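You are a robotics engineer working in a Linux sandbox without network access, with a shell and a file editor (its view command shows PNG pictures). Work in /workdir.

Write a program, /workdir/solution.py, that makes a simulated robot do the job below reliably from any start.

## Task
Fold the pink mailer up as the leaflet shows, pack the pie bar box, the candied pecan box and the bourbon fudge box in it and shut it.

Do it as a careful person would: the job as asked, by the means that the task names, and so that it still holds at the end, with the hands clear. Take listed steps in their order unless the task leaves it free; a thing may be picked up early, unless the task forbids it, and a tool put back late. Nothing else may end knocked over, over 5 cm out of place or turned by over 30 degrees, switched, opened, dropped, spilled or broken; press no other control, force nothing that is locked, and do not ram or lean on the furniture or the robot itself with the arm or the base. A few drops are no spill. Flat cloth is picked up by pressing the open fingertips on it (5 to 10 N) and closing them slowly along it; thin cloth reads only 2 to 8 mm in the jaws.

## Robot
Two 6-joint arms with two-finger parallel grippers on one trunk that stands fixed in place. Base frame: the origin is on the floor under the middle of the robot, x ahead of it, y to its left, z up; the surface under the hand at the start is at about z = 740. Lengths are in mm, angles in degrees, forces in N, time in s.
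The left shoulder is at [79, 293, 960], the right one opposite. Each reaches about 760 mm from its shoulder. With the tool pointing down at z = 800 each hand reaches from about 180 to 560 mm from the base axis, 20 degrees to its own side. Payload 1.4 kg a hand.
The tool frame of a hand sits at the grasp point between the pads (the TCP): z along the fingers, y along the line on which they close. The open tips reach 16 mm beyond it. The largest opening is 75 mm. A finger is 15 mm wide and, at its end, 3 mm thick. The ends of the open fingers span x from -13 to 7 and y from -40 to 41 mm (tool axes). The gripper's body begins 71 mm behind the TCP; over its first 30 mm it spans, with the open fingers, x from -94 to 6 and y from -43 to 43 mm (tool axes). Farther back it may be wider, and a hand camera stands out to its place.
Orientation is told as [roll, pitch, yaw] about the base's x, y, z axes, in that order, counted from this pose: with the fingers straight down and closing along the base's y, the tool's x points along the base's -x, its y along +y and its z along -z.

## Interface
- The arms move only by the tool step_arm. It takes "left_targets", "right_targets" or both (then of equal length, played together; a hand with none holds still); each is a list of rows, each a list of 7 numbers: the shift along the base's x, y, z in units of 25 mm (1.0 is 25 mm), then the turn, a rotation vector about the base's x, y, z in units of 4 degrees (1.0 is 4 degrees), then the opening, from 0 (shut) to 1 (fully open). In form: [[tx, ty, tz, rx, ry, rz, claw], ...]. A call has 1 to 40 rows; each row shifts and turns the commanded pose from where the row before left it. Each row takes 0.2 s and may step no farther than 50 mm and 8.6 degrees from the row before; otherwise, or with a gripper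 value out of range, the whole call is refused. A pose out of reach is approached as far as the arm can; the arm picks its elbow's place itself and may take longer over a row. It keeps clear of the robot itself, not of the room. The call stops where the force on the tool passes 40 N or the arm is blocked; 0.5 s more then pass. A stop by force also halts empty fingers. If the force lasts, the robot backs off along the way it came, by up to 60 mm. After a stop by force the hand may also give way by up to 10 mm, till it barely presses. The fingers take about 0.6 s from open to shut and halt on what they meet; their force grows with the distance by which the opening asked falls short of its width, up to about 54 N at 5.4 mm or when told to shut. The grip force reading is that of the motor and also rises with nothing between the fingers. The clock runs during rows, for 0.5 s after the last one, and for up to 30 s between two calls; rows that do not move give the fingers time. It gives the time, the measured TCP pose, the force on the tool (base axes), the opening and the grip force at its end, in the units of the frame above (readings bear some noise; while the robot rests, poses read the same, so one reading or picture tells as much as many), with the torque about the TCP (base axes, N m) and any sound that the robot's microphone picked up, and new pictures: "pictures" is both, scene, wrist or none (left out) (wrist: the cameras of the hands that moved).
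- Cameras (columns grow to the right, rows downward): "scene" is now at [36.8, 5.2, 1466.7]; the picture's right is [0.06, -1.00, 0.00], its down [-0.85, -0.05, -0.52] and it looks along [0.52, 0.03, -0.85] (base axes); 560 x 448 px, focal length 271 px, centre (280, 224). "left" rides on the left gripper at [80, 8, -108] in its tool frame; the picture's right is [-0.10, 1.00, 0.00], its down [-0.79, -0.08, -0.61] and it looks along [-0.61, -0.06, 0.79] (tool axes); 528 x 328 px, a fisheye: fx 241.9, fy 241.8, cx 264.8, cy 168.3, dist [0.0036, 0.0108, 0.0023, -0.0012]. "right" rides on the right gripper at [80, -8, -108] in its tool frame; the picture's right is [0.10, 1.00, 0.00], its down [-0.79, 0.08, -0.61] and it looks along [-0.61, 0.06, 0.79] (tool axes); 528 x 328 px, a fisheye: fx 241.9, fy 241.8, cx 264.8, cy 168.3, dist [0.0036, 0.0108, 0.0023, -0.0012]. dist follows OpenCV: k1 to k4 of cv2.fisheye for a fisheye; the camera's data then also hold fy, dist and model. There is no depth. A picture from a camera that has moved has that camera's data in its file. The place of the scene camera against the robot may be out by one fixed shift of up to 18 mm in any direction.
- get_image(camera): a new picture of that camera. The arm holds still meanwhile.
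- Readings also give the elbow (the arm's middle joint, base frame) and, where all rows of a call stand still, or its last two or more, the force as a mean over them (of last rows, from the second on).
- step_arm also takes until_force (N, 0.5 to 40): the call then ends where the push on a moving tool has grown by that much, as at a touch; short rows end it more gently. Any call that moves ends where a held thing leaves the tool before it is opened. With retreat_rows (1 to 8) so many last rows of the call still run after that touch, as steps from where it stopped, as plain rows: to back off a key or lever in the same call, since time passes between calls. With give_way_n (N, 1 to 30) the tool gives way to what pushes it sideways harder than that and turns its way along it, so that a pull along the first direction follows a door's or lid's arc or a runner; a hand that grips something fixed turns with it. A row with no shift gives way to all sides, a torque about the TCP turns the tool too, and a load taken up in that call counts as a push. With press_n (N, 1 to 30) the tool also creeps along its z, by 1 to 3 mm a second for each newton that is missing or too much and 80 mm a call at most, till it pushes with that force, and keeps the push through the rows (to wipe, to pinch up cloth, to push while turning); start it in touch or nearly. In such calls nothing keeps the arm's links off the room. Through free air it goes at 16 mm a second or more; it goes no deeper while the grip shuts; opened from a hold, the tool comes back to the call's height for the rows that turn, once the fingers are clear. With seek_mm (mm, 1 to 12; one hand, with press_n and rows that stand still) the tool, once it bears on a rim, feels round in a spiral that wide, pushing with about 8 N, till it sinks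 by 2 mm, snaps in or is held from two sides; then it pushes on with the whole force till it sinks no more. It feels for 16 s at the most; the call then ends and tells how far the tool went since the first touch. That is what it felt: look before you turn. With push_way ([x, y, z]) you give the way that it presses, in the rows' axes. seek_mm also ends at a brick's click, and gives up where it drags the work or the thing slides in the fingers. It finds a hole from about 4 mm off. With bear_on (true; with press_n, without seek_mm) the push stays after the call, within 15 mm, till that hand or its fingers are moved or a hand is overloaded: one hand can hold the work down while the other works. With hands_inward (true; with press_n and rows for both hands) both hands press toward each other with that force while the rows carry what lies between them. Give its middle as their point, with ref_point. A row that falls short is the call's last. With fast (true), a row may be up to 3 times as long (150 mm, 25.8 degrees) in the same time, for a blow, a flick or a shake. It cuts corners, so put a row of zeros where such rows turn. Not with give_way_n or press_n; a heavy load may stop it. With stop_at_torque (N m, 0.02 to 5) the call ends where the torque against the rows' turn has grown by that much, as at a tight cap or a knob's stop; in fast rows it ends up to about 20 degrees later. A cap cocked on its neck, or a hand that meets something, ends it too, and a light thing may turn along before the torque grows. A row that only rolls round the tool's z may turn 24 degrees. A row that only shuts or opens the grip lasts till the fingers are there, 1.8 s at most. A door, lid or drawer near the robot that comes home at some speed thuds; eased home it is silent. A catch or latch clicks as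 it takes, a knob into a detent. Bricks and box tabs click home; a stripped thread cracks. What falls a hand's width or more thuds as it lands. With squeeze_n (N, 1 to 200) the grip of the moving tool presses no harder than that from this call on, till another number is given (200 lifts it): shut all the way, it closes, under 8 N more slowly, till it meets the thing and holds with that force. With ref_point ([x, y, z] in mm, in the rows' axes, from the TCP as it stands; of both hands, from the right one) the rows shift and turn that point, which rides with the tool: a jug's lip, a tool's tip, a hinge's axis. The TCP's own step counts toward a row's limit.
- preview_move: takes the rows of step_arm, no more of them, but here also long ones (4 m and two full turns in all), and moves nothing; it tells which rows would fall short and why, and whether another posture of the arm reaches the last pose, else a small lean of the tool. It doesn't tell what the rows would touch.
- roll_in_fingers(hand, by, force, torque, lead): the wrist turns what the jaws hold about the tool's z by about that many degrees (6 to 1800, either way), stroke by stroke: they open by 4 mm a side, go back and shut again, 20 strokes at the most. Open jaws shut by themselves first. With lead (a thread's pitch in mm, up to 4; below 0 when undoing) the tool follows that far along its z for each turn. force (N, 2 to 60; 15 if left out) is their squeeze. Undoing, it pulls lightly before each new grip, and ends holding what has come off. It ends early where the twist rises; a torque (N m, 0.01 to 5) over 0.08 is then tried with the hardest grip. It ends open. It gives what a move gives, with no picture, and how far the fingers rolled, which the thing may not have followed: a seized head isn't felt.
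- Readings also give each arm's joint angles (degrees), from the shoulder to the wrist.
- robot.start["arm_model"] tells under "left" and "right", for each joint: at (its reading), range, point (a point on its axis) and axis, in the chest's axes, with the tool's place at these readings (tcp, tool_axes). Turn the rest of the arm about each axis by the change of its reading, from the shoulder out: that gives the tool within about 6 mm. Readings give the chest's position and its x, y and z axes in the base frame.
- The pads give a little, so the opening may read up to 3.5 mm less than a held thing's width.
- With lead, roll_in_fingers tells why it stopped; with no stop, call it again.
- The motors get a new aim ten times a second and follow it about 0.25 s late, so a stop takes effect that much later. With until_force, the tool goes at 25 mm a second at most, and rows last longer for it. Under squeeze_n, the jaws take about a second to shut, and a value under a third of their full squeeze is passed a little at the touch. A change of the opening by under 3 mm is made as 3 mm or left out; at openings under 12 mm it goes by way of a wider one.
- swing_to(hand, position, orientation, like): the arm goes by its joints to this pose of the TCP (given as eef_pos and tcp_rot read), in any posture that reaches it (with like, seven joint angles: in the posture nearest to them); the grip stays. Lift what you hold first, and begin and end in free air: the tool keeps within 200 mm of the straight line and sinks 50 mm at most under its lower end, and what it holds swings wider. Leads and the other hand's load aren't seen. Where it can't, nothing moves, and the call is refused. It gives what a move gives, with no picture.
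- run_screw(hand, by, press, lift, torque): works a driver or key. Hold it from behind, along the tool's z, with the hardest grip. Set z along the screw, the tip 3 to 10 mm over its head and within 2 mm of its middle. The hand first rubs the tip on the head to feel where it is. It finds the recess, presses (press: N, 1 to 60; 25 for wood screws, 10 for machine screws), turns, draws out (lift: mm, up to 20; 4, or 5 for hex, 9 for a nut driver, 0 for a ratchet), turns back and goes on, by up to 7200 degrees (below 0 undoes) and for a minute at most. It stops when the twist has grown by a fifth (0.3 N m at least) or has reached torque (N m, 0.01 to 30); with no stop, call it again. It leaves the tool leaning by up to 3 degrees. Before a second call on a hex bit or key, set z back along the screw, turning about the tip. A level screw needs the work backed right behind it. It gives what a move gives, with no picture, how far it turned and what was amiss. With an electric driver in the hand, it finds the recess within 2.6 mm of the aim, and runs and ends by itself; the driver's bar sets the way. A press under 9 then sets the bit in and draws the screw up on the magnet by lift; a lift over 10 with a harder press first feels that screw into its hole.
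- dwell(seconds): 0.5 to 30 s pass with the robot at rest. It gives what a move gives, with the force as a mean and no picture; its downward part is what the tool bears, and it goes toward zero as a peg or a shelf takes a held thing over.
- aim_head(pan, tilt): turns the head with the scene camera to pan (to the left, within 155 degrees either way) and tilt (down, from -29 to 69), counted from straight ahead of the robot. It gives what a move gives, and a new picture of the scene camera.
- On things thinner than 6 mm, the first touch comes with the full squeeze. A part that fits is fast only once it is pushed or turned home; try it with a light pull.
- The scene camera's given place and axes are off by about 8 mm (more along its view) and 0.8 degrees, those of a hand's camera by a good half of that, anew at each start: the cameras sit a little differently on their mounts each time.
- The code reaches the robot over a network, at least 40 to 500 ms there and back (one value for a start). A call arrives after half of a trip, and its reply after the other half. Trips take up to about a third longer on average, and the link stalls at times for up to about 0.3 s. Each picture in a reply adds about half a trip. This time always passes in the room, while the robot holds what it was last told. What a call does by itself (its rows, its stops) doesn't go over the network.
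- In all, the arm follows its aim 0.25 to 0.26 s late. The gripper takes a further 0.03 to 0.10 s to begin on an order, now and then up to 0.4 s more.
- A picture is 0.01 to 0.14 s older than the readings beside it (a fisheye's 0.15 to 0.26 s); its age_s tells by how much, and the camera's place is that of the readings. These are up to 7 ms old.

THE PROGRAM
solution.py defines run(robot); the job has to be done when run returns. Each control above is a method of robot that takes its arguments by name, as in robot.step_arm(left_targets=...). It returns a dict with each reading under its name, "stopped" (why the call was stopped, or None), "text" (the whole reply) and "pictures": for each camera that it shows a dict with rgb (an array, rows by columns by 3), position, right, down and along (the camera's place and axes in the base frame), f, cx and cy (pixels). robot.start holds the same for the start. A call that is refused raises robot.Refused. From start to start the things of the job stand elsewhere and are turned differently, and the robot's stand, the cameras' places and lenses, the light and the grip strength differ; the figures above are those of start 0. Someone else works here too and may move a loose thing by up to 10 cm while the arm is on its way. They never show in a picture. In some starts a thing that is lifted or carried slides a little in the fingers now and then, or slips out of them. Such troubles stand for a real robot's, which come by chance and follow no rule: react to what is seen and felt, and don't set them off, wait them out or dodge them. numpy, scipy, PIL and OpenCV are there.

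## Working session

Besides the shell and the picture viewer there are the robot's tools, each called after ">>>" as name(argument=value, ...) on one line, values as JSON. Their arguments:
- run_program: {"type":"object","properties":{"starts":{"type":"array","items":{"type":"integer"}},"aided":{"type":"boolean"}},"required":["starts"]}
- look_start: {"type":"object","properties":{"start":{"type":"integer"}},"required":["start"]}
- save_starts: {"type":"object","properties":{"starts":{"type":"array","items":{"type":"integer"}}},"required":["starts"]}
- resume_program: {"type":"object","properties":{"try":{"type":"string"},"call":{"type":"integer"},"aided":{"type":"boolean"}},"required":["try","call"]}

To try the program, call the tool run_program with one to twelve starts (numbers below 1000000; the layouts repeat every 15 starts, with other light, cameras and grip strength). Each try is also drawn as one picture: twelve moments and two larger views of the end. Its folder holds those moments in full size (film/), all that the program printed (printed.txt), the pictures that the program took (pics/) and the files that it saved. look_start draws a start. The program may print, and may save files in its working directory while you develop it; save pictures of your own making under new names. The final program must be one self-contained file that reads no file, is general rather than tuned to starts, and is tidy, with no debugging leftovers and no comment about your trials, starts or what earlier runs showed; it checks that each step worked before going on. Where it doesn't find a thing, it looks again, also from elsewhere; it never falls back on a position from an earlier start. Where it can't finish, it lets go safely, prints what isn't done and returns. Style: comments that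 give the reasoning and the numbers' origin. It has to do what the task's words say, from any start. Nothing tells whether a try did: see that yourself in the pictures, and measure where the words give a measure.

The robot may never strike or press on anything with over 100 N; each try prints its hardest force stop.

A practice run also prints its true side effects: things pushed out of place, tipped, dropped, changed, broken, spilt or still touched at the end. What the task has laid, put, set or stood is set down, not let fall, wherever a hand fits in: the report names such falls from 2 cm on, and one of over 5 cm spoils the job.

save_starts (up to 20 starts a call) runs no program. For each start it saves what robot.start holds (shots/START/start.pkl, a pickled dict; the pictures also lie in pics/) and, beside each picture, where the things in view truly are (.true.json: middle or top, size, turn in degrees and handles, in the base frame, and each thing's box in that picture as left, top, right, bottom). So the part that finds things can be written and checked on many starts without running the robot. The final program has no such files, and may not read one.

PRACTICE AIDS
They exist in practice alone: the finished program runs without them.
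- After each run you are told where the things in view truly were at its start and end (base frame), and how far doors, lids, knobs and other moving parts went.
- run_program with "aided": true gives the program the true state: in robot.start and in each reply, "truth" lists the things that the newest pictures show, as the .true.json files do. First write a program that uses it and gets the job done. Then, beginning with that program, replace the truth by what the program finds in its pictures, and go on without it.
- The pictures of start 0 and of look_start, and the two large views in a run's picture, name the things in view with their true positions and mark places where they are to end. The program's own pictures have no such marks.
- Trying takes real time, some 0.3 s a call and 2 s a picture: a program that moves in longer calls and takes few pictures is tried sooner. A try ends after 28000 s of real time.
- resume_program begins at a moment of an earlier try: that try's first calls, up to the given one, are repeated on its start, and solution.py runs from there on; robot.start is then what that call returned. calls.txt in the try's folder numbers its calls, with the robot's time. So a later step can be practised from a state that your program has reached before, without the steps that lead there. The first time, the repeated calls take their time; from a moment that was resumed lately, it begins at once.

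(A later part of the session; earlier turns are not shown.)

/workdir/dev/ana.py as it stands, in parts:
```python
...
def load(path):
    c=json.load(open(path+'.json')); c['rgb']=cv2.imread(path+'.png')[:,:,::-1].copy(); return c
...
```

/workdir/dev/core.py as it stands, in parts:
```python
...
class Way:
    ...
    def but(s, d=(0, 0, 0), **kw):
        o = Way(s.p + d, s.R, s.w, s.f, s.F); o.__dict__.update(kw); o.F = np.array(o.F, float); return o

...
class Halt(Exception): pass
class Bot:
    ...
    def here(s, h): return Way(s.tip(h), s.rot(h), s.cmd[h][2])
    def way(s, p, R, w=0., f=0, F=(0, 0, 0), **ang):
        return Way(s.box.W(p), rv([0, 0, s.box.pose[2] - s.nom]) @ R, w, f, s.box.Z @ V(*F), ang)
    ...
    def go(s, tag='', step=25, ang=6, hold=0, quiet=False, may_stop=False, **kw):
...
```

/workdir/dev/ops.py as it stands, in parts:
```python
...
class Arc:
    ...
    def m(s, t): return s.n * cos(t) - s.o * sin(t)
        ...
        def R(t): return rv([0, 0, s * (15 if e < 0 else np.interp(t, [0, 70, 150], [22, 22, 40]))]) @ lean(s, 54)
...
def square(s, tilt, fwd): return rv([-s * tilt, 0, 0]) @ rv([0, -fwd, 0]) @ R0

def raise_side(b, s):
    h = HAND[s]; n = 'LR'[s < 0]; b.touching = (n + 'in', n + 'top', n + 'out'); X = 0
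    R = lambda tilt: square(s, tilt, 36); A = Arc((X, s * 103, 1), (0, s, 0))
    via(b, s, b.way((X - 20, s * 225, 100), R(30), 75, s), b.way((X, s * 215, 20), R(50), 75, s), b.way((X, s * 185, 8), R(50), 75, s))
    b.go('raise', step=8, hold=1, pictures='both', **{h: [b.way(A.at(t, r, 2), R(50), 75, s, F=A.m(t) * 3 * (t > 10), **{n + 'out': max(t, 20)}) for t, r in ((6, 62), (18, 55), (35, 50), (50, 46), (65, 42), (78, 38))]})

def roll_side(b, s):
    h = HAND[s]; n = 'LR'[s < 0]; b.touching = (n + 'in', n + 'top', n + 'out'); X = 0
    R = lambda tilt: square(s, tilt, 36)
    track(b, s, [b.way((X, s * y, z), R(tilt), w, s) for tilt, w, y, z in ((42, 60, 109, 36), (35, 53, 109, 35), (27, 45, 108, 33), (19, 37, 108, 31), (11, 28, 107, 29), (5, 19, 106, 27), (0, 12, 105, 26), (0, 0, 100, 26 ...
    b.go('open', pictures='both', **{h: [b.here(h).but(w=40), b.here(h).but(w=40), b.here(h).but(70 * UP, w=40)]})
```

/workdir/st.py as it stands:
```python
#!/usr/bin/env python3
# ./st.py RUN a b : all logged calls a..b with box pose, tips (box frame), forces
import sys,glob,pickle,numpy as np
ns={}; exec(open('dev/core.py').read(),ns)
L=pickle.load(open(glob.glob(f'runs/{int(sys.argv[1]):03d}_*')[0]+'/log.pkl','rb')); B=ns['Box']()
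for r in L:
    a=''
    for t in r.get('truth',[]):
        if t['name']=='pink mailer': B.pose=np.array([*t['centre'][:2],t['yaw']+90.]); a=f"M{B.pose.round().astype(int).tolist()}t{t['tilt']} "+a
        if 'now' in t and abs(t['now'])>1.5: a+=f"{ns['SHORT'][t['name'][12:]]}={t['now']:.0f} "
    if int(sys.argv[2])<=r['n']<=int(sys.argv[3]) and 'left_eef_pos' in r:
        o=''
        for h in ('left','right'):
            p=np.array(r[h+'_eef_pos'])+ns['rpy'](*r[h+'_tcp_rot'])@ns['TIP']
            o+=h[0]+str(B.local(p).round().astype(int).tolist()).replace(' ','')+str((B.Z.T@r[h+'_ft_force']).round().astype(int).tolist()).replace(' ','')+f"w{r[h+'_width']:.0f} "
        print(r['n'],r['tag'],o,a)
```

```bash
cd /workdir && sed -n 1,36p runs/041_start10/printed.txt | cut -c1-150; ./st.py 41 109 111; ./m.py 041 109s 109r 111r 111s c=4
```

```text
30 hold l[-90,-14,2]F[2,-1,14] M391,30,-88 lid=5 tuck=56
32 rock r[64,-16,204]F[2,-2,-3] M391,55,-87,t47 Rout=-4 bw=11 fw=46 lid=17 tuck=55
33 rock back r[309,-16,52]F[-1,-0,-1] M394,35,-86,t9 Rout=2 fw=9 lid=9 tuck=55
38 hold r[13,-14,5]F[2,-3,20] M396,37,-86 fw=15 lid=6
40 crank l[-30,23,59]F[-0,3,1] M396,37,-86 fw=107 lid=6
41 crank l[-17,22,36]F[-2,3,10] M396,37,-86 Lfe=-14 Rfe=-14 fw=142 lid=6
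42 press l[-13,20,26]F[2,-1,15] M396,37,-86 Lfe=-46 Rfe=-46 fw=152 lid=6
43 ease l[-16,23,28]F[2,-3,6] M396,37,-86 Lfe=-50 Rfe=-50 fw=152 lid=6
45 crank58 r[160,-2,139]F[3,-2,-2] M395,46,-86 Lfe=-55 Rfe=-55 bw=41 fw=155 lid=23 tuck=55
46 crank82 r[79,-2,91]F[-1,-3,2] M395,46,-86 Lfe=-56 Rfe=-56 bw=76 fw=156 lid=15 tuck=55
47 crank120 r[35,0,54]F[-2,-3,4] M395,46,-86 Lfe=-56 Rfe=-56 bw=118 fw=156 lid=7 tuck=55
48 crank152 r[17,-1,39]F[2,-7,18] M395,46,-86 Lbe=-5 Lfe=-57 Rbe=-5 Rfe=-57 bw=140 fw=156 lid=-17 tuck=41
49 leave l[-212,7,99]F[-0,-2,-2] M395,46,-85 Lbe=-19 Rbe=-19 Rfe=-31 bw=145 fw=93 tuck=44
50 press r[14,-4,26]F[1,-6,28] M395,46,-85 Lbe=-30 Lfe=-31 Rbe=-30 Rfe=-31 bw=150 fw=93 tuck=44
51 back r[131,1,95]F[1,0,-1] M395,50,-86 Lbe=-13 Lfe=-31 Rbe=-13 Rfe=-31 bw=85 fw=93 tuck=44
54 pinch l[-58,61,40]F[2,-1,0] M399,49,-81 Lbe=-13 Lfe=-31 Rfe=-31 bw=84 fw=95 tuck=44
55 turn l[-62,55,41]F[1,-1,1] M404,40,-18,t1 Lbe=-13 Lfe=-31 Rbe=-13 Rfe=-31 bw=82 fw=96 tuck=44
58 pinch r[-67,-64,40]F[-0,-2,1] M408,41,-17,t1 Lfe=-31 Rbe=-13 Rfe=-31 bw=81 fw=94
59 turn r[-62,-65,41]F[-2,0,-1] M427,5,1,t2 Lfe=-31 Rbe=-13 Rfe=-31 bw=80 fw=95
64 hold r[-20,-24,3]F[-3,-4,26] M429,7,1 Lfe=-31 Rbe=-13 Rfe=-31 bw=79 fw=93
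66 Lfe l[-26,113,24]F[-2,1,1] M431,6,1 Lbe=-13 Lfe=70 Rbe=-13 Rfe=-31 bw=79 fw=92
67 Lfe l[-51,60,20]F[2,1,-3] M431,6,1 Lbe=-13 Lfe=163 Rbe=-13 Rfe=-31 bw=79 fw=84
68 back l[-22,151,29]F[-1,-1,-1] M431,6,1 Lbe=-13 Lfe=84 Rbe=-13 Rfe=-31 bw=79 fw=84
70 Lbe l[19,112,25]F[3,2,-2] M431,6,1 Lbe=77 Lfe=84 Rbe=-13 Rfe=-31 bw=85 fw=84
71 Lbe l[47,62,26]F[-2,1,2] M431,6,1 Lbe=154 Lfe=84 Rbe=-13 Rfe=-31 bw=71 fw=84
72 back l[19,151,27]F[1,-1,-3] M431,6,1 Lbe=79 Lfe=84 Rbe=-13 Rfe=-31 bw=71 fw=84
78 hold l[-22,27,4]F[-2,5,24] M435,3,1 Lbe=79 Lfe=84 Rfe=-31 bw=71 fw=84
80 Rfe r[-29,-115,24]F[-1,-2,2] M439,8,2 Lbe=79 Lfe=84 Rbe=-13 Rfe=70 bw=72 fw=88
81 Rfe r[-50,-57,22]F[4,-0,-2] M439,8,2 Lbe=79 Lfe=84 Rbe=-13 Rfe=166 bw=72 fw=86
82 back r[-20,-148,30]F[0,-0,-2] M439,8,2 Lbe=79 Lfe=84 Rbe=-13 Rfe=85 bw=72 fw=86
83 upright r[-80,-83,32]F[-10,-8,5] M440,8,2 Lbe=79 Lfe=84 Rbe=-13 Rfe=85 bw=72 fw=92
86 Rbe r[24,-109,29]F[3,-2,-2] M440,8,2 Lbe=79 Lfe=84 Rbe=82 Rfe=85 bw=82 fw=92
87 Rbe r[50,-58,28]F[-3,-2,2] M440,8,2 Lbe=79 Lfe=84 Rbe=163 Rfe=85 bw=72 fw=92
88 back r[22,-148,30]F[-1,0,-2] M440,8,2 Lbe=79 Lfe=84 Rbe=84 Rfe=85 bw=72 fw=92
89 upright r[73,-86,28]F[1,-1,-1] M440,8,2 Lbe=79 Lfe=84 Rbe=84 Rfe=85 Rwing=-12 bw=92 fw=92
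93 edge touch r[-0,-220,4]F[3,-1,8] M440,8,2 Lbe=79 Lfe=84 Rbe=84 Rfe=85 bw=79 fw=92 lid=-3
109 let go l[-21,26,4][-1,5,24]w0 r[-11,-148,116][4,1,-1]w60  M[440, 7, 2]t0 fw=90 Lfe=84 Rin=71 Lbe=79 bw=78 Rtop=11 Rfe=85 Rbe=84 Rout=18 
110 via l[-21,25,4][-2,4,23]w0 r[0,-157,40][-1,0,2]w75  M[440, 7, 2]t0 Rin=95 Rtop=11 Rout=11 fw=90 Lfe=84 Rfe=85 Rbe=84 Lbe=79 bw=78 
111 raise l[-17,23,9][0,0,3]w0 r[0,-146,38][0,-1,3]w75  M[442, 6, 2]t0 Rin=87 Rtop=11 Rout=14 fw=90 Rfe=85 Lfe=84 Rbe=84 Lbe=79 bw=78 
```

View /workdir/tmp/a.png

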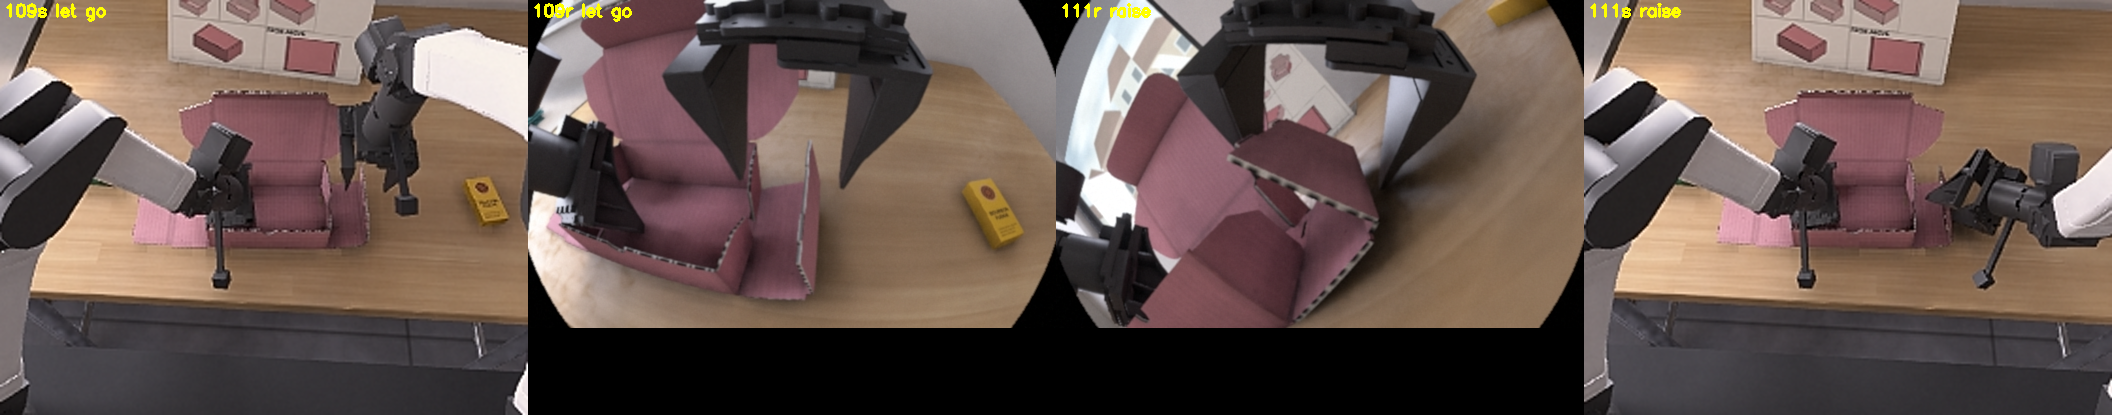

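```bash
cd /workdir
python3 - <<'E'
s=open('dev/ops.py').read()
s=s.replace("b.way((X - 20, s * 225, 100), R(30), 75, s), b.way((X, s * 215, 20), R(50), 75, s), b.way((X, s * 185, 8), R(50), 75, s))","b.way((X - 20, s * 250, 100), R(30), 75, s), b.way((X, s * 245, 12), R(50), 75, s), b.way((X, s * 185, 9), R(50), 75, s), pictures='both')")
open('dev/ops.py','w').write(s)
E
cat > dev/e21.py <<'E'
def job(b):
    raise_side(b, -1); roll_side(b, -1)
E
./mk e21 10 41 109
```

```text
  ! 110 via l finger-fw 2@0; l body-fw 0@0; l body-Lfe 5@0 /13
  ! 112 roll r tip-Rfe 2@2 /4
  ! 116 roll r body-Rin 0@2 /4
  ! 117 roll r tip-Rfe 1@2; r finger-Rfe 3@2; r body-Rtop 8@2 /4
  ! 118 roll r tip-Rfe 0@1; r finger-Rfe 0@1 /3
time 21
```

>>> resume_program(try="041_start10", call=109, aided=true)

```text
start 10: the program ran to its end; ended at 270 s after 2 calls; force stops 1, the hardest at 40 N; side effects: pie box is still touched; pie box right inner is still touched; picture: runs/042_start10/film.png
truly, at the start (base frame, mm): pink mailer middle [403.0, 2.0, 741.0], turned -95.0 degrees; pie bar box middle [452.0, 451.0, 750.0], turned -39.0 degrees; pink mailer inside top [407.0, 2.0, 743.0], turned -95.0 degrees; candied pecan box middle [526.0, 282.0, 750.0], turned -170.0 degrees; bourbon fudge box middle [488.0, -385.0, 750.0], turned -78.0 degrees; pink mailer left front ear middle [320.0, 139.0, 741.0], turned to -0.0 degrees (shut 90.0, open 0.0); pink mailer left inner wall middle [421.0, 206.0, 741.0], turned to 0.0 degrees (shut 90.0, open 0.0); pink mailer left wall top middle [418.0, 171.0, 741.0], turned to 0.0 degrees (shut 90.0, open 0.0); pink mailer left outer wall middle [415.0, 137.0, 741.0], turned to 0.0 degrees (shut 90.0, open 0.0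); pink mailer right front ear middle [297.0, -117.0, 741.0], turned to -0.0 degrees (shut 90.0, open 0.0); pink mailer front wall middle [308.0, 11.0, 741.0], turned to 0.0 degrees (shut 90.0, open 0.0); pink mailer left back ear middle [508.0, 122.0, 741.0], turned to 0.0 degrees (shut 90.0, open 0.0); pink mailer right outer wall middle [390.0, -132.0, 741.0], turned to 0.0 degrees (shut 90.0, open 0.0); pink mailer right wall top middle [387.0, -167.0, 741.0], turned to 0.0 degrees (shut 90.0, open 0.0); pink mailer right inner wall middle [384.0, -201.0, 741.0], turned to 0.0 degrees (shut 90.0, open 0.0); pink mailer back wall middle [498.0, -7.0, 741.0], turned to -0.0 degrees (shut 90.0, open 0.0)
truly, at the end (base frame, mm): pink mailer middle [441.0, 7.0, 741.0], turned -88.0 degrees; pie bar box middle [452.0, 451.0, 750.0], turned -39.0 degrees; pink mailer inside top [445.0, 7.0, 743.0], turned -88.0 degrees; bourbon fudge box middle [488.0, -385.0, 750.0], turned -78.0 degrees; pink mailer right wall top middle [448.0, -157.0, 769.0], turned to 13.3 degrees (shut 90.0, open 0.0); pink mailer right inner wall middle [447.0, -133.0, 786.0], turned to 112.6 degrees (shut 90.0, open 0.0); pink mailer right outer wall middle [447.0, -125.0, 754.0], turned to 23.5 degrees (shut 90.0, open 0.0); pink mailer front wall middle [377.0, 5.0, 773.0], turned to 89.9 degrees (shut 90.0, open 0.0); pink mailer right front ear middle [410.0, -96.0, 772.0], turned to 85.3 degrees (shut 90.0, open 0.0); pink mailer right back ear middle [488.0, -94.0, 777.0], turned to 83.6 degrees (shut 90.0, open 0.0); pink mailer left back ear middle [480.0, 114.0, 777.0], turned to 78.9 degrees (shut 90.0, open 0.0); pink mailer back wall middle [512.0, 10.0, 772.0], turned to 77.9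 degrees (shut 90.0, open 0.0); pink mailer left outer wall middle [436.0, 142.0, 742.0], turned to 0.2 degrees (shut 90.0, open 0.0); pink mailer right lid wing middle [540.0, -105.0, 865.0], turned to -1.1 degrees (shut 90.0, open 0.0); pink mailer left wall top middle [435.0, 177.0, 742.0], turned to 0.0 degrees (shut 90.0, open 0.0); pink mailer lid middle [535.0, 11.0, 864.0], turned to -2.7 degrees (shut 90.0, open 0.0)
truly, parts that move: pink mailer left front ear turns from 90 (shut) to 0 (open) degrees: -0 at the start, -0 to 83.8 on the way, 83.8 at the end; pink mailer left inner wall turns from 90 (shut) to 0 (open) degrees: 0 at the start, 0 to 0.1 on the way, 0 at the end; pink mailer left wall top turns from 90 (shut) to 0 (open) degrees: 0 at the start, -0.2 to 0 on the way, 0 at the end; pink mailer left outer wall turns from 90 (shut) to 0 (open) degrees: 0 at the start, -0.1 to 1.5 on the way, 0.2 at the end; pink mailer right front ear turns from 90 (shut) to 0 (open) degrees: -0 at the start, -56.6 to 165.9 on the way, 85.3 at the end; pink mailer front wall turns from 90 (shut) to 0 (open) degrees: 0 at the start, 0 to 155.6 on the way, 89.9 at the end; pink mailer left back ear turns from 90 (shut) to 0 (open) degrees: 0 at the start, -29.9 to 154 on the way, 78.9 at the end; pink mailer right outer wall turns from 90 (shut) to 0 (open) degrees: 0 at the start, -3.6 to 46.4 on the way, 23.5 at the end
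111 raise r[0,-146,38]F[-0,-2,2] M441,7,2 Lbe=79 Rbe=84 Rfe=85 Rin=113 Rout=24 Rtop=13 bw=78 fw=90 lid=-3 stopped in row 5 (right hand): the force on the tool passed its limit at 40 N (the readings are from after the stop); the commande
HALT raise
```

```bash
cd /workdir && ./st.py 42 110 111; ./m.py 042 110r 111r 111s c=3; python3 - <<'E'
import pickle
L=pickle.load(open('/workdir/runs/042_start10/log.pkl','rb'))
print(L[-1]['text'][:1800])
E
```

```text
110 via l[-22,26,4][-2,4,24]w0 r[0,-158,40][0,0,3]w75  M[440, 7, 2]t0 Rtop=13 Rin=102 Rout=26 fw=90 Rfe=85 Rbe=84 Lbe=79 bw=78 lid=-3 
111 raise l[-16,22,9][0,1,2]w0 r[0,-146,38][0,-2,2]w75  M[441, 7, 2]t0 Rtop=13 Rin=113 Rout=24 fw=90 Rfe=85 Rbe=84 Lbe=79 bw=78 lid=-3 
time_s: 269.6
left_eef_pos: [417.0, 33.3, 762.6]
left_tcp_rot: [-22.1, -29.5, 7.1]
left_ft_force: [0.2, 1.5, 1.9]
left_ft_torque: [-0.03, -0.03, -0.01]
left_width: 0.0
left_gripper_force: 41.0
left_joint angles: [33.9, 35.7, 0.0, 119.3, -11.2, 90.9, 34.8]
left_elbow: [203.9, 203.0, 1174.9]
right_eef_pos: [437.9, -149.5, 787.0]
right_tcp_rot: [56.1, -22.3, -27.7]
right_ft_force: [-0.1, -2.3, 1.5]
right_ft_torque: [-0.09, 0.03, 0.0]
right_width: 74.9
right_gripper_force: 0.0
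right_joint angles: [4.6, 36.0, 0.0, 137.5, -43.8, 54.0, 37.7]
right_elbow: [235.1, -286.0, 1173.9]
right joints allow a turn about the tool's z of: [80.0, -160.0]
chest position: [0.1, -0.2, 960.0]
chest axes: [[1.0, 0.0, 0.0], [0.0, 1.0, 0.0], [0.0, 0.0, 1.0]]
head pan, tilt: [3.6, 60.3]
stops so far: 1, the hardest at 40 N
stopped in row 5 (right hand): the force on the tool passed its limit at 40 N (the readings are from after the stop); the commanded pose is now the measured one
```

View /workdir/tmp/a.png

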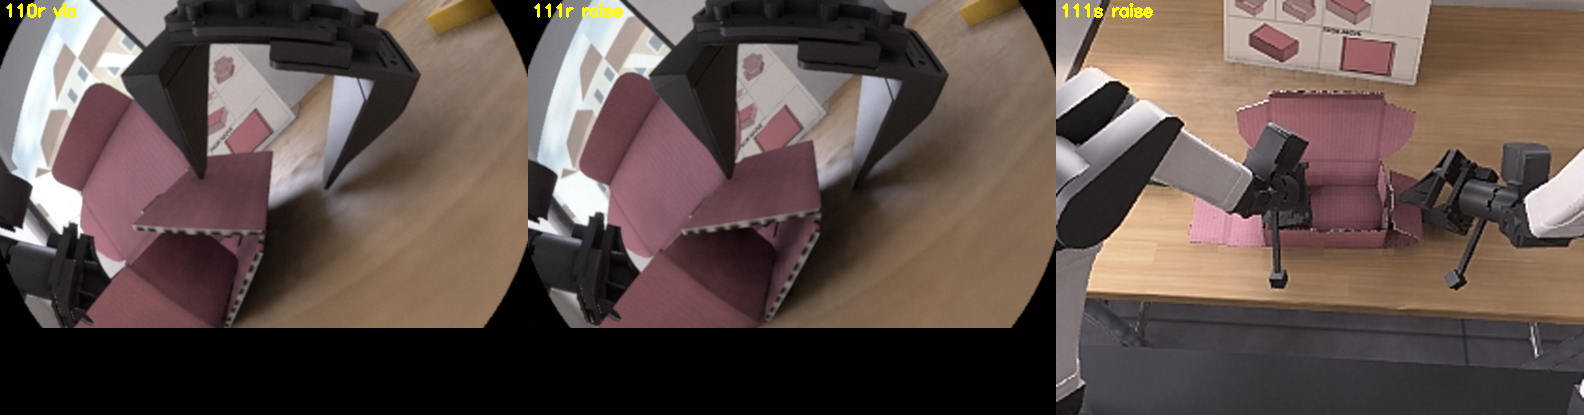

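```bash
cd /workdir && python3 - <<'E'
s=open('dev/ops.py').read()
s=s.replace("b.way((X, s * 245, 12), R(50), 75, s), b.way((X, s * 185, 9), R(50), 75, s)","b.way((X, s * 245, 15), R(50), 75, s), b.way((X, s * 185, 14), R(50), 75, s)")
s=s.replace("((6, 62), (18, 55), (35, 50), (50, 46), (65, 42), (78, 38))","((14, 62), (22, 55), (35, 50), (50, 46), (65, 42), (78, 38))")
s=s.replace("F=A.m(t) * 3 * (t > 10)","F=A.m(t) * 3 * (t > 20)")
open('dev/ops.py','w').write(s)
E
./mk e21 10 41 109
```

```text
  ! 110 via l finger-fw 2@0; l body-fw 0@0; l body-Lfe 5@0 /13
  ! 112 roll r tip-Rfe 2@2 /4
  ! 116 roll r body-Rin 0@2 /4
  ! 117 roll r tip-Rfe 1@2; r finger-Rfe 3@2; r body-Rtop 8@2 /4
  ! 118 roll r tip-Rfe 0@1; r finger-Rfe 0@1 /3
time 21
```

>>> resume_program(try="041_start10", call=109, aided=true)

```text
start 10: the program ran to its end; ended at 278 s after 6 calls; force stops 1, the hardest at 43 N; side effects: pie box is still touched; pie box right side is still touched; pie box right inner is still touched; picture: runs/043_start10/film.png
truly, at the start (base frame, mm): pink mailer middle [403.0, 2.0, 741.0], turned -95.0 degrees; pie bar box middle [452.0, 451.0, 750.0], turned -39.0 degrees; pink mailer inside top [407.0, 2.0, 743.0], turned -95.0 degrees; candied pecan box middle [526.0, 282.0, 750.0], turned -170.0 degrees; bourbon fudge box middle [488.0, -385.0, 750.0], turned -78.0 degrees; pink mailer left front ear middle [320.0, 139.0, 741.0], turned to -0.0 degrees (shut 90.0, open 0.0); pink mailer left inner wall middle [421.0, 206.0, 741.0], turned to 0.0 degrees (shut 90.0, open 0.0); pink mailer left wall top middle [418.0, 171.0, 741.0], turned to 0.0 degrees (shut 90.0, open 0.0); pink mailer left outer wall middle [415.0,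 137.0, 741.0], turned to 0.0 degrees (shut 90.0, open 0.0); pink mailer right front ear middle [297.0, -117.0, 741.0], turned to -0.0 degrees (shut 90.0, open 0.0); pink mailer front wall middle [308.0, 11.0, 741.0], turned to 0.0 degrees (shut 90.0, open 0.0); pink mailer left back ear middle [508.0, 122.0, 741.0], turned to 0.0 degrees (shut 90.0, open 0.0); pink mailer right outer wall middle [390.0, -132.0, 741.0], turned to 0.0 degrees (shut 90.0, open 0.0); pink mailer right wall top middle [387.0, -167.0, 741.0], turned to 0.0 degrees (shut 90.0, open 0.0); pink mailer right inner wall middle [384.0, -201.0, 741.0], turned to 0.0 degrees (shut 90.0, open 0.0); pink mailer back wall middle [498.0, -7.0, 741.0], turned to -0.0 degrees (shut 90.0, open 0.0)
truly, at the end (base frame, mm): pink mailer middle [446.0, 17.0, 741.0], turned -86.0 degrees; pie bar box middle [452.0, 451.0, 750.0], turned -39.0 degrees; pink mailer inside top [450.0, 17.0, 743.0], turned -86.0 degrees; candied pecan box middle [510.0, 316.0, 750.0], turned 177.0 degrees; bourbon fudge box middle [488.0, -385.0, 750.0], turned -78.0 degrees; pink mailer right wall top middle [454.0, -86.0, 808.0], turned to 6.1 degrees (shut 90.0, open 0.0); pink mailer right inner wall middle [451.0, -57.0, 800.0], turned to 104.4 degrees (shut 90.0, open 0.0); pink mailer right outer wall middle [454.0, -86.0, 773.0], turned to 89.8 degrees (shut 90.0, open 0.0); pink mailer right front ear middle [417.0, -86.0, 773.0], turned to 89.6 degrees (shut 90.0, open 0.0); pink mailer front wall middle [381.0, 12.0, 773.0], turned to 88.4 degrees (shut 90.0, open 0.0); pink mailer right back ear middle [494.0, -69.0, 775.0], turned to 111.2 degrees (shut 90.0, open 0.0); pink mailer left front ear middle [402.0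, 117.0, 773.0], turned to 83.6 degrees (shut 90.0, open 0.0); pink mailer back wall middle [513.0, 22.0, 773.0], turned to 83.1 degrees (shut 90.0, open 0.0); pink mailer left back ear middle [477.0, 125.0, 775.0], turned to 78.7 degrees (shut 90.0, open 0.0); pink mailer right lid wing middle [536.0, -92.0, 867.0], turned to -1.1 degrees (shut 90.0, open 0.0); pink mailer left outer wall middle [435.0, 151.0, 742.0], turned to 0.2 degrees (shut 90.0, open 0.0)
truly, parts that move: pink mailer left front ear turns from 90 (shut) to 0 (open) degrees: -0 at the start, -0 to 83.8 on the way, 83.6 at the end; pink mailer left inner wall turns from 90 (shut) to 0 (open) degrees: 0 at the start, 0 to 0 on the way, 0 at the end; pink mailer left wall top turns from 90 (shut) to 0 (open) degrees: 0 at the start, 0 to 0 on the way, 0 at the end; pink mailer left outer wall turns from 90 (shut) to 0 (open) degrees: 0 at the start, 0 to 0.2 on the way, 0.2 at the end; pink mailer right front ear turns from 90 (shut) to 0 (open) degrees: -0 at the start, -0 to 115.9 on the way, 89.6 at the end; pink mailer front wall turns from 90 (shut) to 0 (open) degrees: 0 at the start, 0 to 89.9 on the way, 88.4 at the end; pink mailer left back ear turns from 90 (shut) to 0 (open) degrees: 0 at the start, 0 to 79 on the way, 78.7 at the end; pink mailer right outer wall turns from 90 (shut) to 0 (open) degrees: 0 at the start, 0 to 91.1 on the way, 89.8 at the end
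111 raise r[3,-88,70]F[-1,-4,-3] M440,7,2 Lbe=79 Lfe=84 Rbe=84 Rfe=88 Rin=87 Rout=70 Rtop=11 bw=78 fw=89
112 roll r[3,-87,57]F[-1,-1,1] M440,7,2 Lbe=79 Lfe=84 Rbe=85 Rfe=88 Rin=98 Rout=73 Rtop=11 bw=78 fw=89
    w 60.5 g 1 err [ 2.7 -0.1  1.3]
113 roll r[3,-83,56]F[-0,-1,-0] M440,7,2 Lbe=79 Lfe=84 Rbe=102 Rfe=89 Rin=102 Rout=84 Rtop=8 bw=80 fw=89
    w 52.5 g 9 err [2.8 4.4 5.4]
114 roll r[4,-80,54]F[-4,-8,14] M440,7,2 Lbe=79 Lfe=84 Rbe=117 Rfe=116 Rin=93 Rout=91 Rtop=16 bw=84 fw=88
    w 46.2 g 7 err [ 3.6  7.5 10.4]
115 roll r[3,-85,63]F[-1,-3,7] M446,17,4 Lbe=79 Lfe=84 Rbe=111 Rfe=91 Rin=104 Rout=90 Rtop=6 bw=83 fw=88 stopped in row 4 (right hand): the force on the tool passed its limit at 43 N (the readings are from after the stop); the commande
HALT roll
```

```bash
cd /workdir && ./m.py 043 111r 112r 113r 114r 115r 113l 114l 115l c=4 f=1.5 crop=80,60,430,328
```

```text
(no output)
```

View /workdir/tmp/a.png

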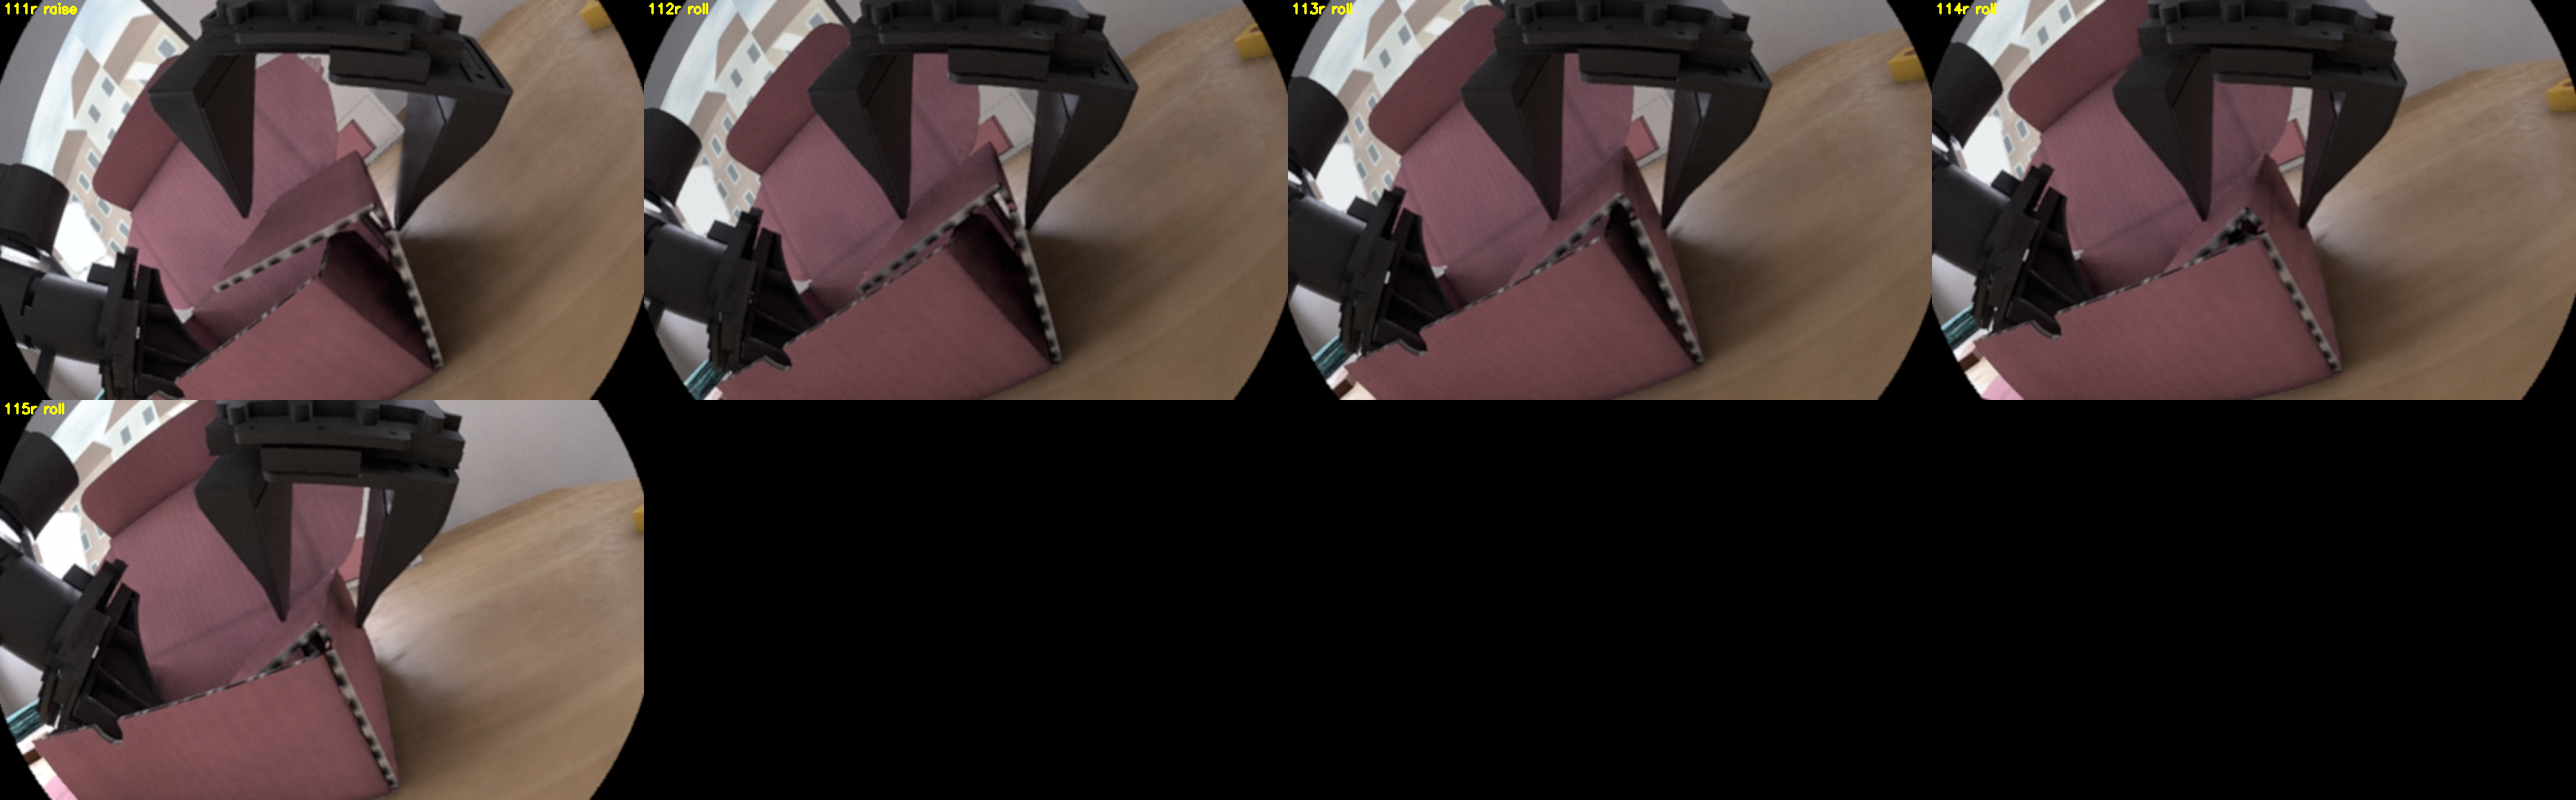

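```bash
cd /workdir
python3 - <<'E'
s=open('dev/ops.py').read()
a=s.index("def roll_side")
s=s[:a]+'''    b.go('up', step=8, hold=1, pictures='both', **{h: b.way((X, s * 105, 36), R(50), 75, s, F=(0, -6 * s, 0), **{n + 'out': 90})})

def roll_side(b, s):
    h = HAND[s]; n = 'LR'[s < 0]; b.touching = (n + 'in', n + 'top', n + 'out', n + 'fe', n + 'be'); X = 0
    W = lambda tilt, w, z=34, N=7, D=2: b.way((X, s * 105, z), square(s, tilt, 36), w, s, F=(0, -N * s, -D))
    for T in (((46, 66), (42, 57), (31, 47)), ((19, 36),), ((7, 25),), ((0, 14),)):
        b.go('roll', step=6, ang=3, hold=1, pictures='both', may_stop=True, **{h: [W(*t) for t in T]})
        if b.r['stopped'] and 'held thing' not in b.r['stopped']: raise Halt('roll')
        print('    w %.1f g %.0f' % (b.r[h + '_width'], b.r[h + '_gripper_force']))
    b.go('shut', hold=2, pictures='both', may_stop=True, **{h: b.way((X, s * 100, 34), square(s, 0, 36), 0)}); print('    w %.1f g %.0f' % (b.r[h + '_width'], b.r[h + '_gripper_force']))
    b.go('down', hold=2, step=5, pictures='both', may_stop=True, **{h: b.way((X, s * 100, 34), square(s, 0, 36), 0, F=(0, 0, -20))}); print('    w %.1f g %.0f' % (b.r[h + '_width'], b.r[h + '_gripper_force']))
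    b.go('open', pictures='both', **{h: [b.here(h).but(w=24), b.here(h).but(w=24), b.here(h).but(w=24)]})
    b.go('open', pictures='both', **{h: [b.here(h).but(w=40), b.here(h).but(70 * UP, w=40)]})
'''
s=s.replace("(78, 38))]})\n\n    b.go('up'","(78, 38))]})\n    b.go('up'")
open('dev/ops.py','w').write(s)
E
./mk e21 10 41 109
```

```text
  ! 110 via l finger-fw 2@0; l body-fw 0@0; l body-Lfe 5@0 /13
  ! 112 up r tip-Rfe 1@1 /3
    w 47.0 g 0
    w 36.0 g 0
    w 25.0 g 0
    w 14.0 g 0
    w 0.0 g 0
    w 0.0 g 0
  ! 120 open r body-Rin 7@0 /4
time 22
```

>>> resume_program(try="041_start10", call=109, aided=true)

```text
start 10: the program ran to its end; ended at 289 s after 11 calls; force stops 0; side effects: pie box is still touched; picture: runs/044_start10/film.png
truly, at the start (base frame, mm): pink mailer middle [403.0, 2.0, 741.0], turned -95.0 degrees; pie bar box middle [452.0, 451.0, 750.0], turned -39.0 degrees; pink mailer inside top [407.0, 2.0, 743.0], turned -95.0 degrees; candied pecan box middle [526.0, 282.0, 750.0], turned -170.0 degrees; bourbon fudge box middle [488.0, -385.0, 750.0], turned -78.0 degrees; pink mailer left front ear middle [320.0, 139.0, 741.0], turned to -0.0 degrees (shut 90.0, open 0.0); pink mailer left inner wall middle [421.0, 206.0, 741.0], turned to 0.0 degrees (shut 90.0, open 0.0); pink mailer left wall top middle [418.0, 171.0, 741.0], turned to 0.0 degrees (shut 90.0, open 0.0); pink mailer left outer wall middle [415.0, 137.0, 741.0], turned to 0.0 degrees (shut 90.0, open 0.0); pink mailer right front ear middle [297.0, -117.0, 741.0], turned to -0.0 degrees (shut 90.0, open 0.0); pink mailer front wall middle [308.0, 11.0, 741.0], turned to 0.0 degrees (shut 90.0, open 0.0); pink mailer left back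 ear middle [508.0, 122.0, 741.0], turned to 0.0 degrees (shut 90.0, open 0.0); pink mailer right outer wall middle [390.0, -132.0, 741.0], turned to 0.0 degrees (shut 90.0, open 0.0); pink mailer right wall top middle [387.0, -167.0, 741.0], turned to 0.0 degrees (shut 90.0, open 0.0); pink mailer right inner wall middle [384.0, -201.0, 741.0], turned to 0.0 degrees (shut 90.0, open 0.0); pink mailer back wall middle [498.0, -7.0, 741.0], turned to -0.0 degrees (shut 90.0, open 0.0)
truly, at the end (base frame, mm): pink mailer middle [441.0, 7.0, 741.0], turned -87.0 degrees; pie bar box middle [452.0, 451.0, 750.0], turned -39.0 degrees; pink mailer inside top [445.0, 8.0, 743.0], turned -87.0 degrees; candied pecan box middle [510.0, 316.0, 750.0], turned 177.0 degrees; bourbon fudge box middle [488.0, -385.0, 750.0], turned -78.0 degrees; pink mailer right inner wall middle [446.0, -106.0, 805.0], turned to 86.4 degrees (shut 90.0, open 0.0); pink mailer front wall middle [376.0, 4.0, 773.0], turned to 89.0 degrees (shut 90.0, open 0.0); pink mailer left front ear middle [400.0, 109.0, 772.0], turned to 83.8 degrees (shut 90.0, open 0.0); pink mailer right wall top middle [447.0, -135.0, 794.0], turned to 27.8 degrees (shut 90.0, open 0.0); pink mailer right front ear middle [410.0, -96.0, 772.0], turned to 86.4 degrees (shut 90.0, open 0.0); pink mailer right outer wall middle [446.0, -115.0, 766.0], turned to 51.6 degrees (shut 90.0, open 0.0); pink mailer right back ear middle [485.0, -94.0, 775.0], turned to 83.8 degrees (shut 90.0, open 0.0); pink mailer left back ear middle [476.0, 115.0, 775.0], turned to 78.9 degrees (shut 90.0, open 0.0); pink mailer back wall middle [509.0, 11.0, 773.0], turned to 82.4 degrees (shut 90.0, open 0.0); pink mailer right lid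 wing middle [530.0, -104.0, 867.0], turned to -1.1 degrees (shut 90.0, open 0.0); pink mailer left outer wall middle [435.0, 142.0, 742.0], turned to 0.2 degrees (shut 90.0, open 0.0)
truly, parts that move: pink mailer left front ear turns from 90 (shut) to 0 (open) degrees: -0 at the start, -0 to 83.8 on the way, 83.8 at the end; pink mailer left inner wall turns from 90 (shut) to 0 (open) degrees: 0 at the start, 0 to 0 on the way, 0 at the end; pink mailer left wall top turns from 90 (shut) to 0 (open) degrees: 0 at the start, 0 to 0 on the way, 0 at the end; pink mailer left outer wall turns from 90 (shut) to 0 (open) degrees: 0 at the start, 0 to 0.2 on the way, 0.2 at the end; pink mailer right front ear turns from 90 (shut) to 0 (open) degrees: -0 at the start, -0 to 90.2 on the way, 86.4 at the end; pink mailer front wall turns from 90 (shut) to 0 (open) degrees: 0 at the start, 0 to 89.9 on the way, 89 at the end; pink mailer left back ear turns from 90 (shut) to 0 (open) degrees: 0 at the start, 0 to 79 on the way, 78.9 at the end; pink mailer right outer wall turns from 90 (shut) to 0 (open) degrees: 0 at the start, 0 to 90.5 on the way, 51.6 at the end
111 raise r[3,-88,70]F[-1,-4,-3] M440,7,2 Lbe=79 Lfe=84 Rbe=84 Rfe=88 Rin=87 Rout=70 Rtop=11 bw=78 fw=89
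112 up r[2,-76,72]F[-2,-7,4] M440,7,2 Lbe=79 Lfe=84 Rbe=91 Rfe=90 Rin=87 Rout=90 Rtop=11 bw=78 fw=89
113 roll r[2,-77,53]F[1,-6,-0] M441,7,3 Lbe=79 Lfe=84 Rbe=91 Rfe=90 Rin=103 Rout=90 Rtop=12 bw=78 fw=89
    w 47.2 g 2
114 roll r[2,-81,45]F[-1,-7,1] M441,8,3 Lbe=79 Lfe=84 Rbe=91 Rfe=90 Rin=120 Rout=90 Rtop=17 bw=78 fw=89
    w 34.3 g 5
115 roll r[2,-83,42]F[-3,-8,6] M441,8,3 Lbe=79 Lfe=84 Rbe=90 Rfe=90 Rin=117 Rout=90 Rtop=31 bw=79 fw=89
    w 26.6 g 18
116 roll r[2,-85,40]F[-2,-5,12] M441,8,3 Lbe=79 Lfe=84 Rbe=90 Rfe=90 Rin=119 Rout=90 Rtop=42 bw=80 fw=89
    w 18.9 g 44
117 shut r[3,-94,39]F[0,0,4] M441,8,3 Lbe=79 Lfe=84 Rbe=90 Rfe=90 Rin=125 Rout=90 Rtop=53 bw=81 fw=89
    w 8.4 g 54
118 down r[-3,-95,33]F[1,0,18] M441,7,3 Lbe=79 Lfe=84 Rbe=90 Rfe=90 Rin=122 Rout=90 Rtop=57 bw=82 fw=89
    w 8.0 g 54
119 open r[-6,-87,32]F[3,3,-1] M441,7,3 Lbe=79 Lfe=84 Rbe=90 Rfe=90 Rin=119 Rout=90 Rtop=41 bw=82 fw=89
120 open r[-5,-84,101]F[-0,0,-3] M441,7,3 Lbe=79 Lfe=84 Rbe=84 Rfe=86 Rin=86 Rout=52 Rtop=28 bw=82 fw=89
```

```bash
cd /workdir
cat > dev/e22.py <<'E'
def job(b):
    s = -1; h = 'right'; b.blind = 1
    W = lambda x, z, fwd, w, D=0: b.way((x, s * 99.5, z), square(s, 0, fwd), w, F=(0, -3 * s, -D))
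    def go(tag, *w, **k):
        b.go(tag, step=5, ang=3, hold=2, pictures='both', may_stop=True, right=list(w), **k); print('    w %.1f g %.0f' % (b.r[h + '_width'], b.r[h + '_gripper_force']))
    go('ease', W(0, 36, 36, 13))
    go('down', W(18, 24, 42, 13))
    go('down', W(18, 16, 42, 13))
    go('down', W(18, 12, 42, 13, 10))
    go('down', W(18, 12, 42, 13, 22))
    go('squeeze', W(18, 12, 42, 8, 22))
    b.go('open', pictures='both', **{h: [b.here(h).but(w=24), b.here(h).but(w=24), b.here(h).but(w=24)]})
    b.go('open', pictures='both', **{h: [b.here(h).but(w=40), b.here(h).but(70 * UP, w=40)]})
E
./mk e22 10 44 117
```

```text
    w 13.0 g 54
    w 13.0 g 54
    w 13.0 g 54
    w 13.0 g 54
    w 13.0 g 54
    w 8.0 g 54
time 13
```

>>> resume_program(try="044_start10", call=117, aided=true)

```text
start 10: the program ran to its end; ended at 299 s after 8 calls; force stops 0; side effects: pie box is still touched; picture: runs/045_start10/film.png
truly, at the start (base frame, mm): pink mailer middle [403.0, 2.0, 741.0], turned -95.0 degrees; pie bar box middle [452.0, 451.0, 750.0], turned -39.0 degrees; pink mailer inside top [407.0, 2.0, 743.0], turned -95.0 degrees; candied pecan box middle [526.0, 282.0, 750.0], turned -170.0 degrees; bourbon fudge box middle [488.0, -385.0, 750.0], turned -78.0 degrees; pink mailer left front ear middle [320.0, 139.0, 741.0], turned to -0.0 degrees (shut 90.0, open 0.0); pink mailer left inner wall middle [421.0, 206.0, 741.0], turned to 0.0 degrees (shut 90.0, open 0.0); pink mailer left wall top middle [418.0, 171.0, 741.0], turned to 0.0 degrees (shut 90.0, open 0.0); pink mailer left outer wall middle [415.0, 137.0, 741.0], turned to 0.0 degrees (shut 90.0, open 0.0); pink mailer right front ear middle [297.0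, -117.0, 741.0], turned to -0.0 degrees (shut 90.0, open 0.0); pink mailer front wall middle [308.0, 11.0, 741.0], turned to 0.0 degrees (shut 90.0, open 0.0); pink mailer left back ear middle [508.0, 122.0, 741.0], turned to 0.0 degrees (shut 90.0, open 0.0); pink mailer right outer wall middle [390.0, -132.0, 741.0], turned to 0.0 degrees (shut 90.0, open 0.0); pink mailer right wall top middle [387.0, -167.0, 741.0], turned to 0.0 degrees (shut 90.0, open 0.0); pink mailer right inner wall middle [384.0, -201.0, 741.0], turned to 0.0 degrees (shut 90.0, open 0.0); pink mailer back wall middle [498.0, -7.0, 741.0], turned to -0.0 degrees (shut 90.0, open 0.0)
truly, at the end (base frame, mm): pink mailer middle [441.0, 7.0, 741.0], turned -88.0 degrees; pie bar box middle [452.0, 451.0, 750.0], turned -39.0 degrees; pink mailer inside top [445.0, 7.0, 743.0], turned -88.0 degrees; candied pecan box middle [510.0, 316.0, 750.0], turned 177.0 degrees; bourbon fudge box middle [488.0, -385.0, 750.0], turned -78.0 degrees; pink mailer right inner wall middle [445.0, -106.0, 805.0], turned to 82.2 degrees (shut 90.0, open 0.0); pink mailer front wall middle [376.0, 4.0, 773.0], turned to 89.0 degrees (shut 90.0, open 0.0); pink mailer right wall top middle [447.0, -136.0, 795.0], turned to 33.1 degrees (shut 90.0, open 0.0); pink mailer right back ear middle [484.0, -95.0, 775.0], turned to 83.7 degrees (shut 90.0, open 0.0); pink mailer left front ear middle [400.0, 108.0, 772.0], turned to 83.8 degrees (shut 90.0, open 0.0); pink mailer right outer wall middle [446.0, -116.0, 766.0], turned to 51.8 degrees (shut 90.0, open 0.0); pink mailer right front ear middle [409.0, -97.0, 772.0], turned to 86.4 degrees (shut 90.0, open 0.0); pink mailer right lid wing middle [527.0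, -105.0, 867.0], turned to -1.1 degrees (shut 90.0, open 0.0); pink mailer left back ear middle [476.0, 114.0, 775.0], turned to 78.9 degrees (shut 90.0, open 0.0); pink mailer back wall middle [508.0, 9.0, 773.0], turned to 83.4 degrees (shut 90.0, open 0.0); pink mailer left outer wall middle [435.0, 141.0, 742.0], turned to 0.2 degrees (shut 90.0, open 0.0)
truly, parts that move: pink mailer left front ear turns from 90 (shut) to 0 (open) degrees: -0 at the start, -0 to 83.8 on the way, 83.8 at the end; pink mailer left inner wall turns from 90 (shut) to 0 (open) degrees: 0 at the start, 0 to 0 on the way, 0 at the end; pink mailer left wall top turns from 90 (shut) to 0 (open) degrees: 0 at the start, 0 to 0 on the way, 0 at the end; pink mailer left outer wall turns from 90 (shut) to 0 (open) degrees: 0 at the start, 0 to 0.2 on the way, 0.2 at the end; pink mailer right front ear turns from 90 (shut) to 0 (open) degrees: -0 at the start, -0 to 90.2 on the way, 86.4 at the end; pink mailer front wall turns from 90 (shut) to 0 (open) degrees: 0 at the start, 0 to 89.9 on the way, 89 at the end; pink mailer left back ear turns from 90 (shut) to 0 (open) degrees: 0 at the start, 0 to 79 on the way, 78.9 at the end; pink mailer right outer wall turns from 90 (shut) to 0 (open) degrees: 0 at the start, 0 to 90.5 on the way, 51.8 at the end
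118 ease r[3,-90,39]F[0,-2,2] M441,8,3 Lbe=79 Lfe=84 Rbe=90 Rfe=90 Rin=123 Rout=90 Rtop=50 bw=82 fw=89
    w 12.2 g 7
119 down r[15,-93,26]F[-4,-2,8] M441,8,3 Lbe=79 Lfe=84 Rbe=90 Rfe=90 Rin=122 Rout=90 Rtop=54 bw=82 fw=89
    w 11.5 g 4
120 down r[18,-92,20]F[-4,-3,7] M441,8,3 Lbe=79 Lfe=84 Rbe=90 Rfe=90 Rin=122 Rout=90 Rtop=55 bw=82 fw=89
    w 11.5 g 4
121 down r[17,-92,14]F[-2,-2,18] M441,8,3 Lbe=79 Lfe=84 Rbe=90 Rfe=90 Rin=120 Rout=90 Rtop=58 bw=83 fw=89
    w 11.2 g 3
122 down r[11,-94,9]F[4,0,25] M441,8,3 Lbe=79 Lfe=84 Rbe=90 Rfe=90 Rin=112 Rout=90 Rtop=66 bw=83 fw=89
    w 11.2 g 1
123 squeeze r[11,-95,8]F[0,-4,25] M441,8,3 Lbe=79 Lfe=84 Rbe=90 Rfe=90 Rin=112 Rout=90 Rtop=68 bw=83 fw=89
    w 8.8 g 23
124 open r[18,-87,16]F[-3,-2,7] M441,8,3 Lbe=79 Lfe=84 Rbe=90 Rfe=90 Rin=99 Rout=89 Rtop=66 bw=83 fw=89
125 open r[20,-84,85]F[1,1,-2] M441,7,2 Lbe=79 Lfe=84 Rbe=84 Rfe=86 Rin=82 Rout=52 Rtop=33 bw=83 fw=89
```

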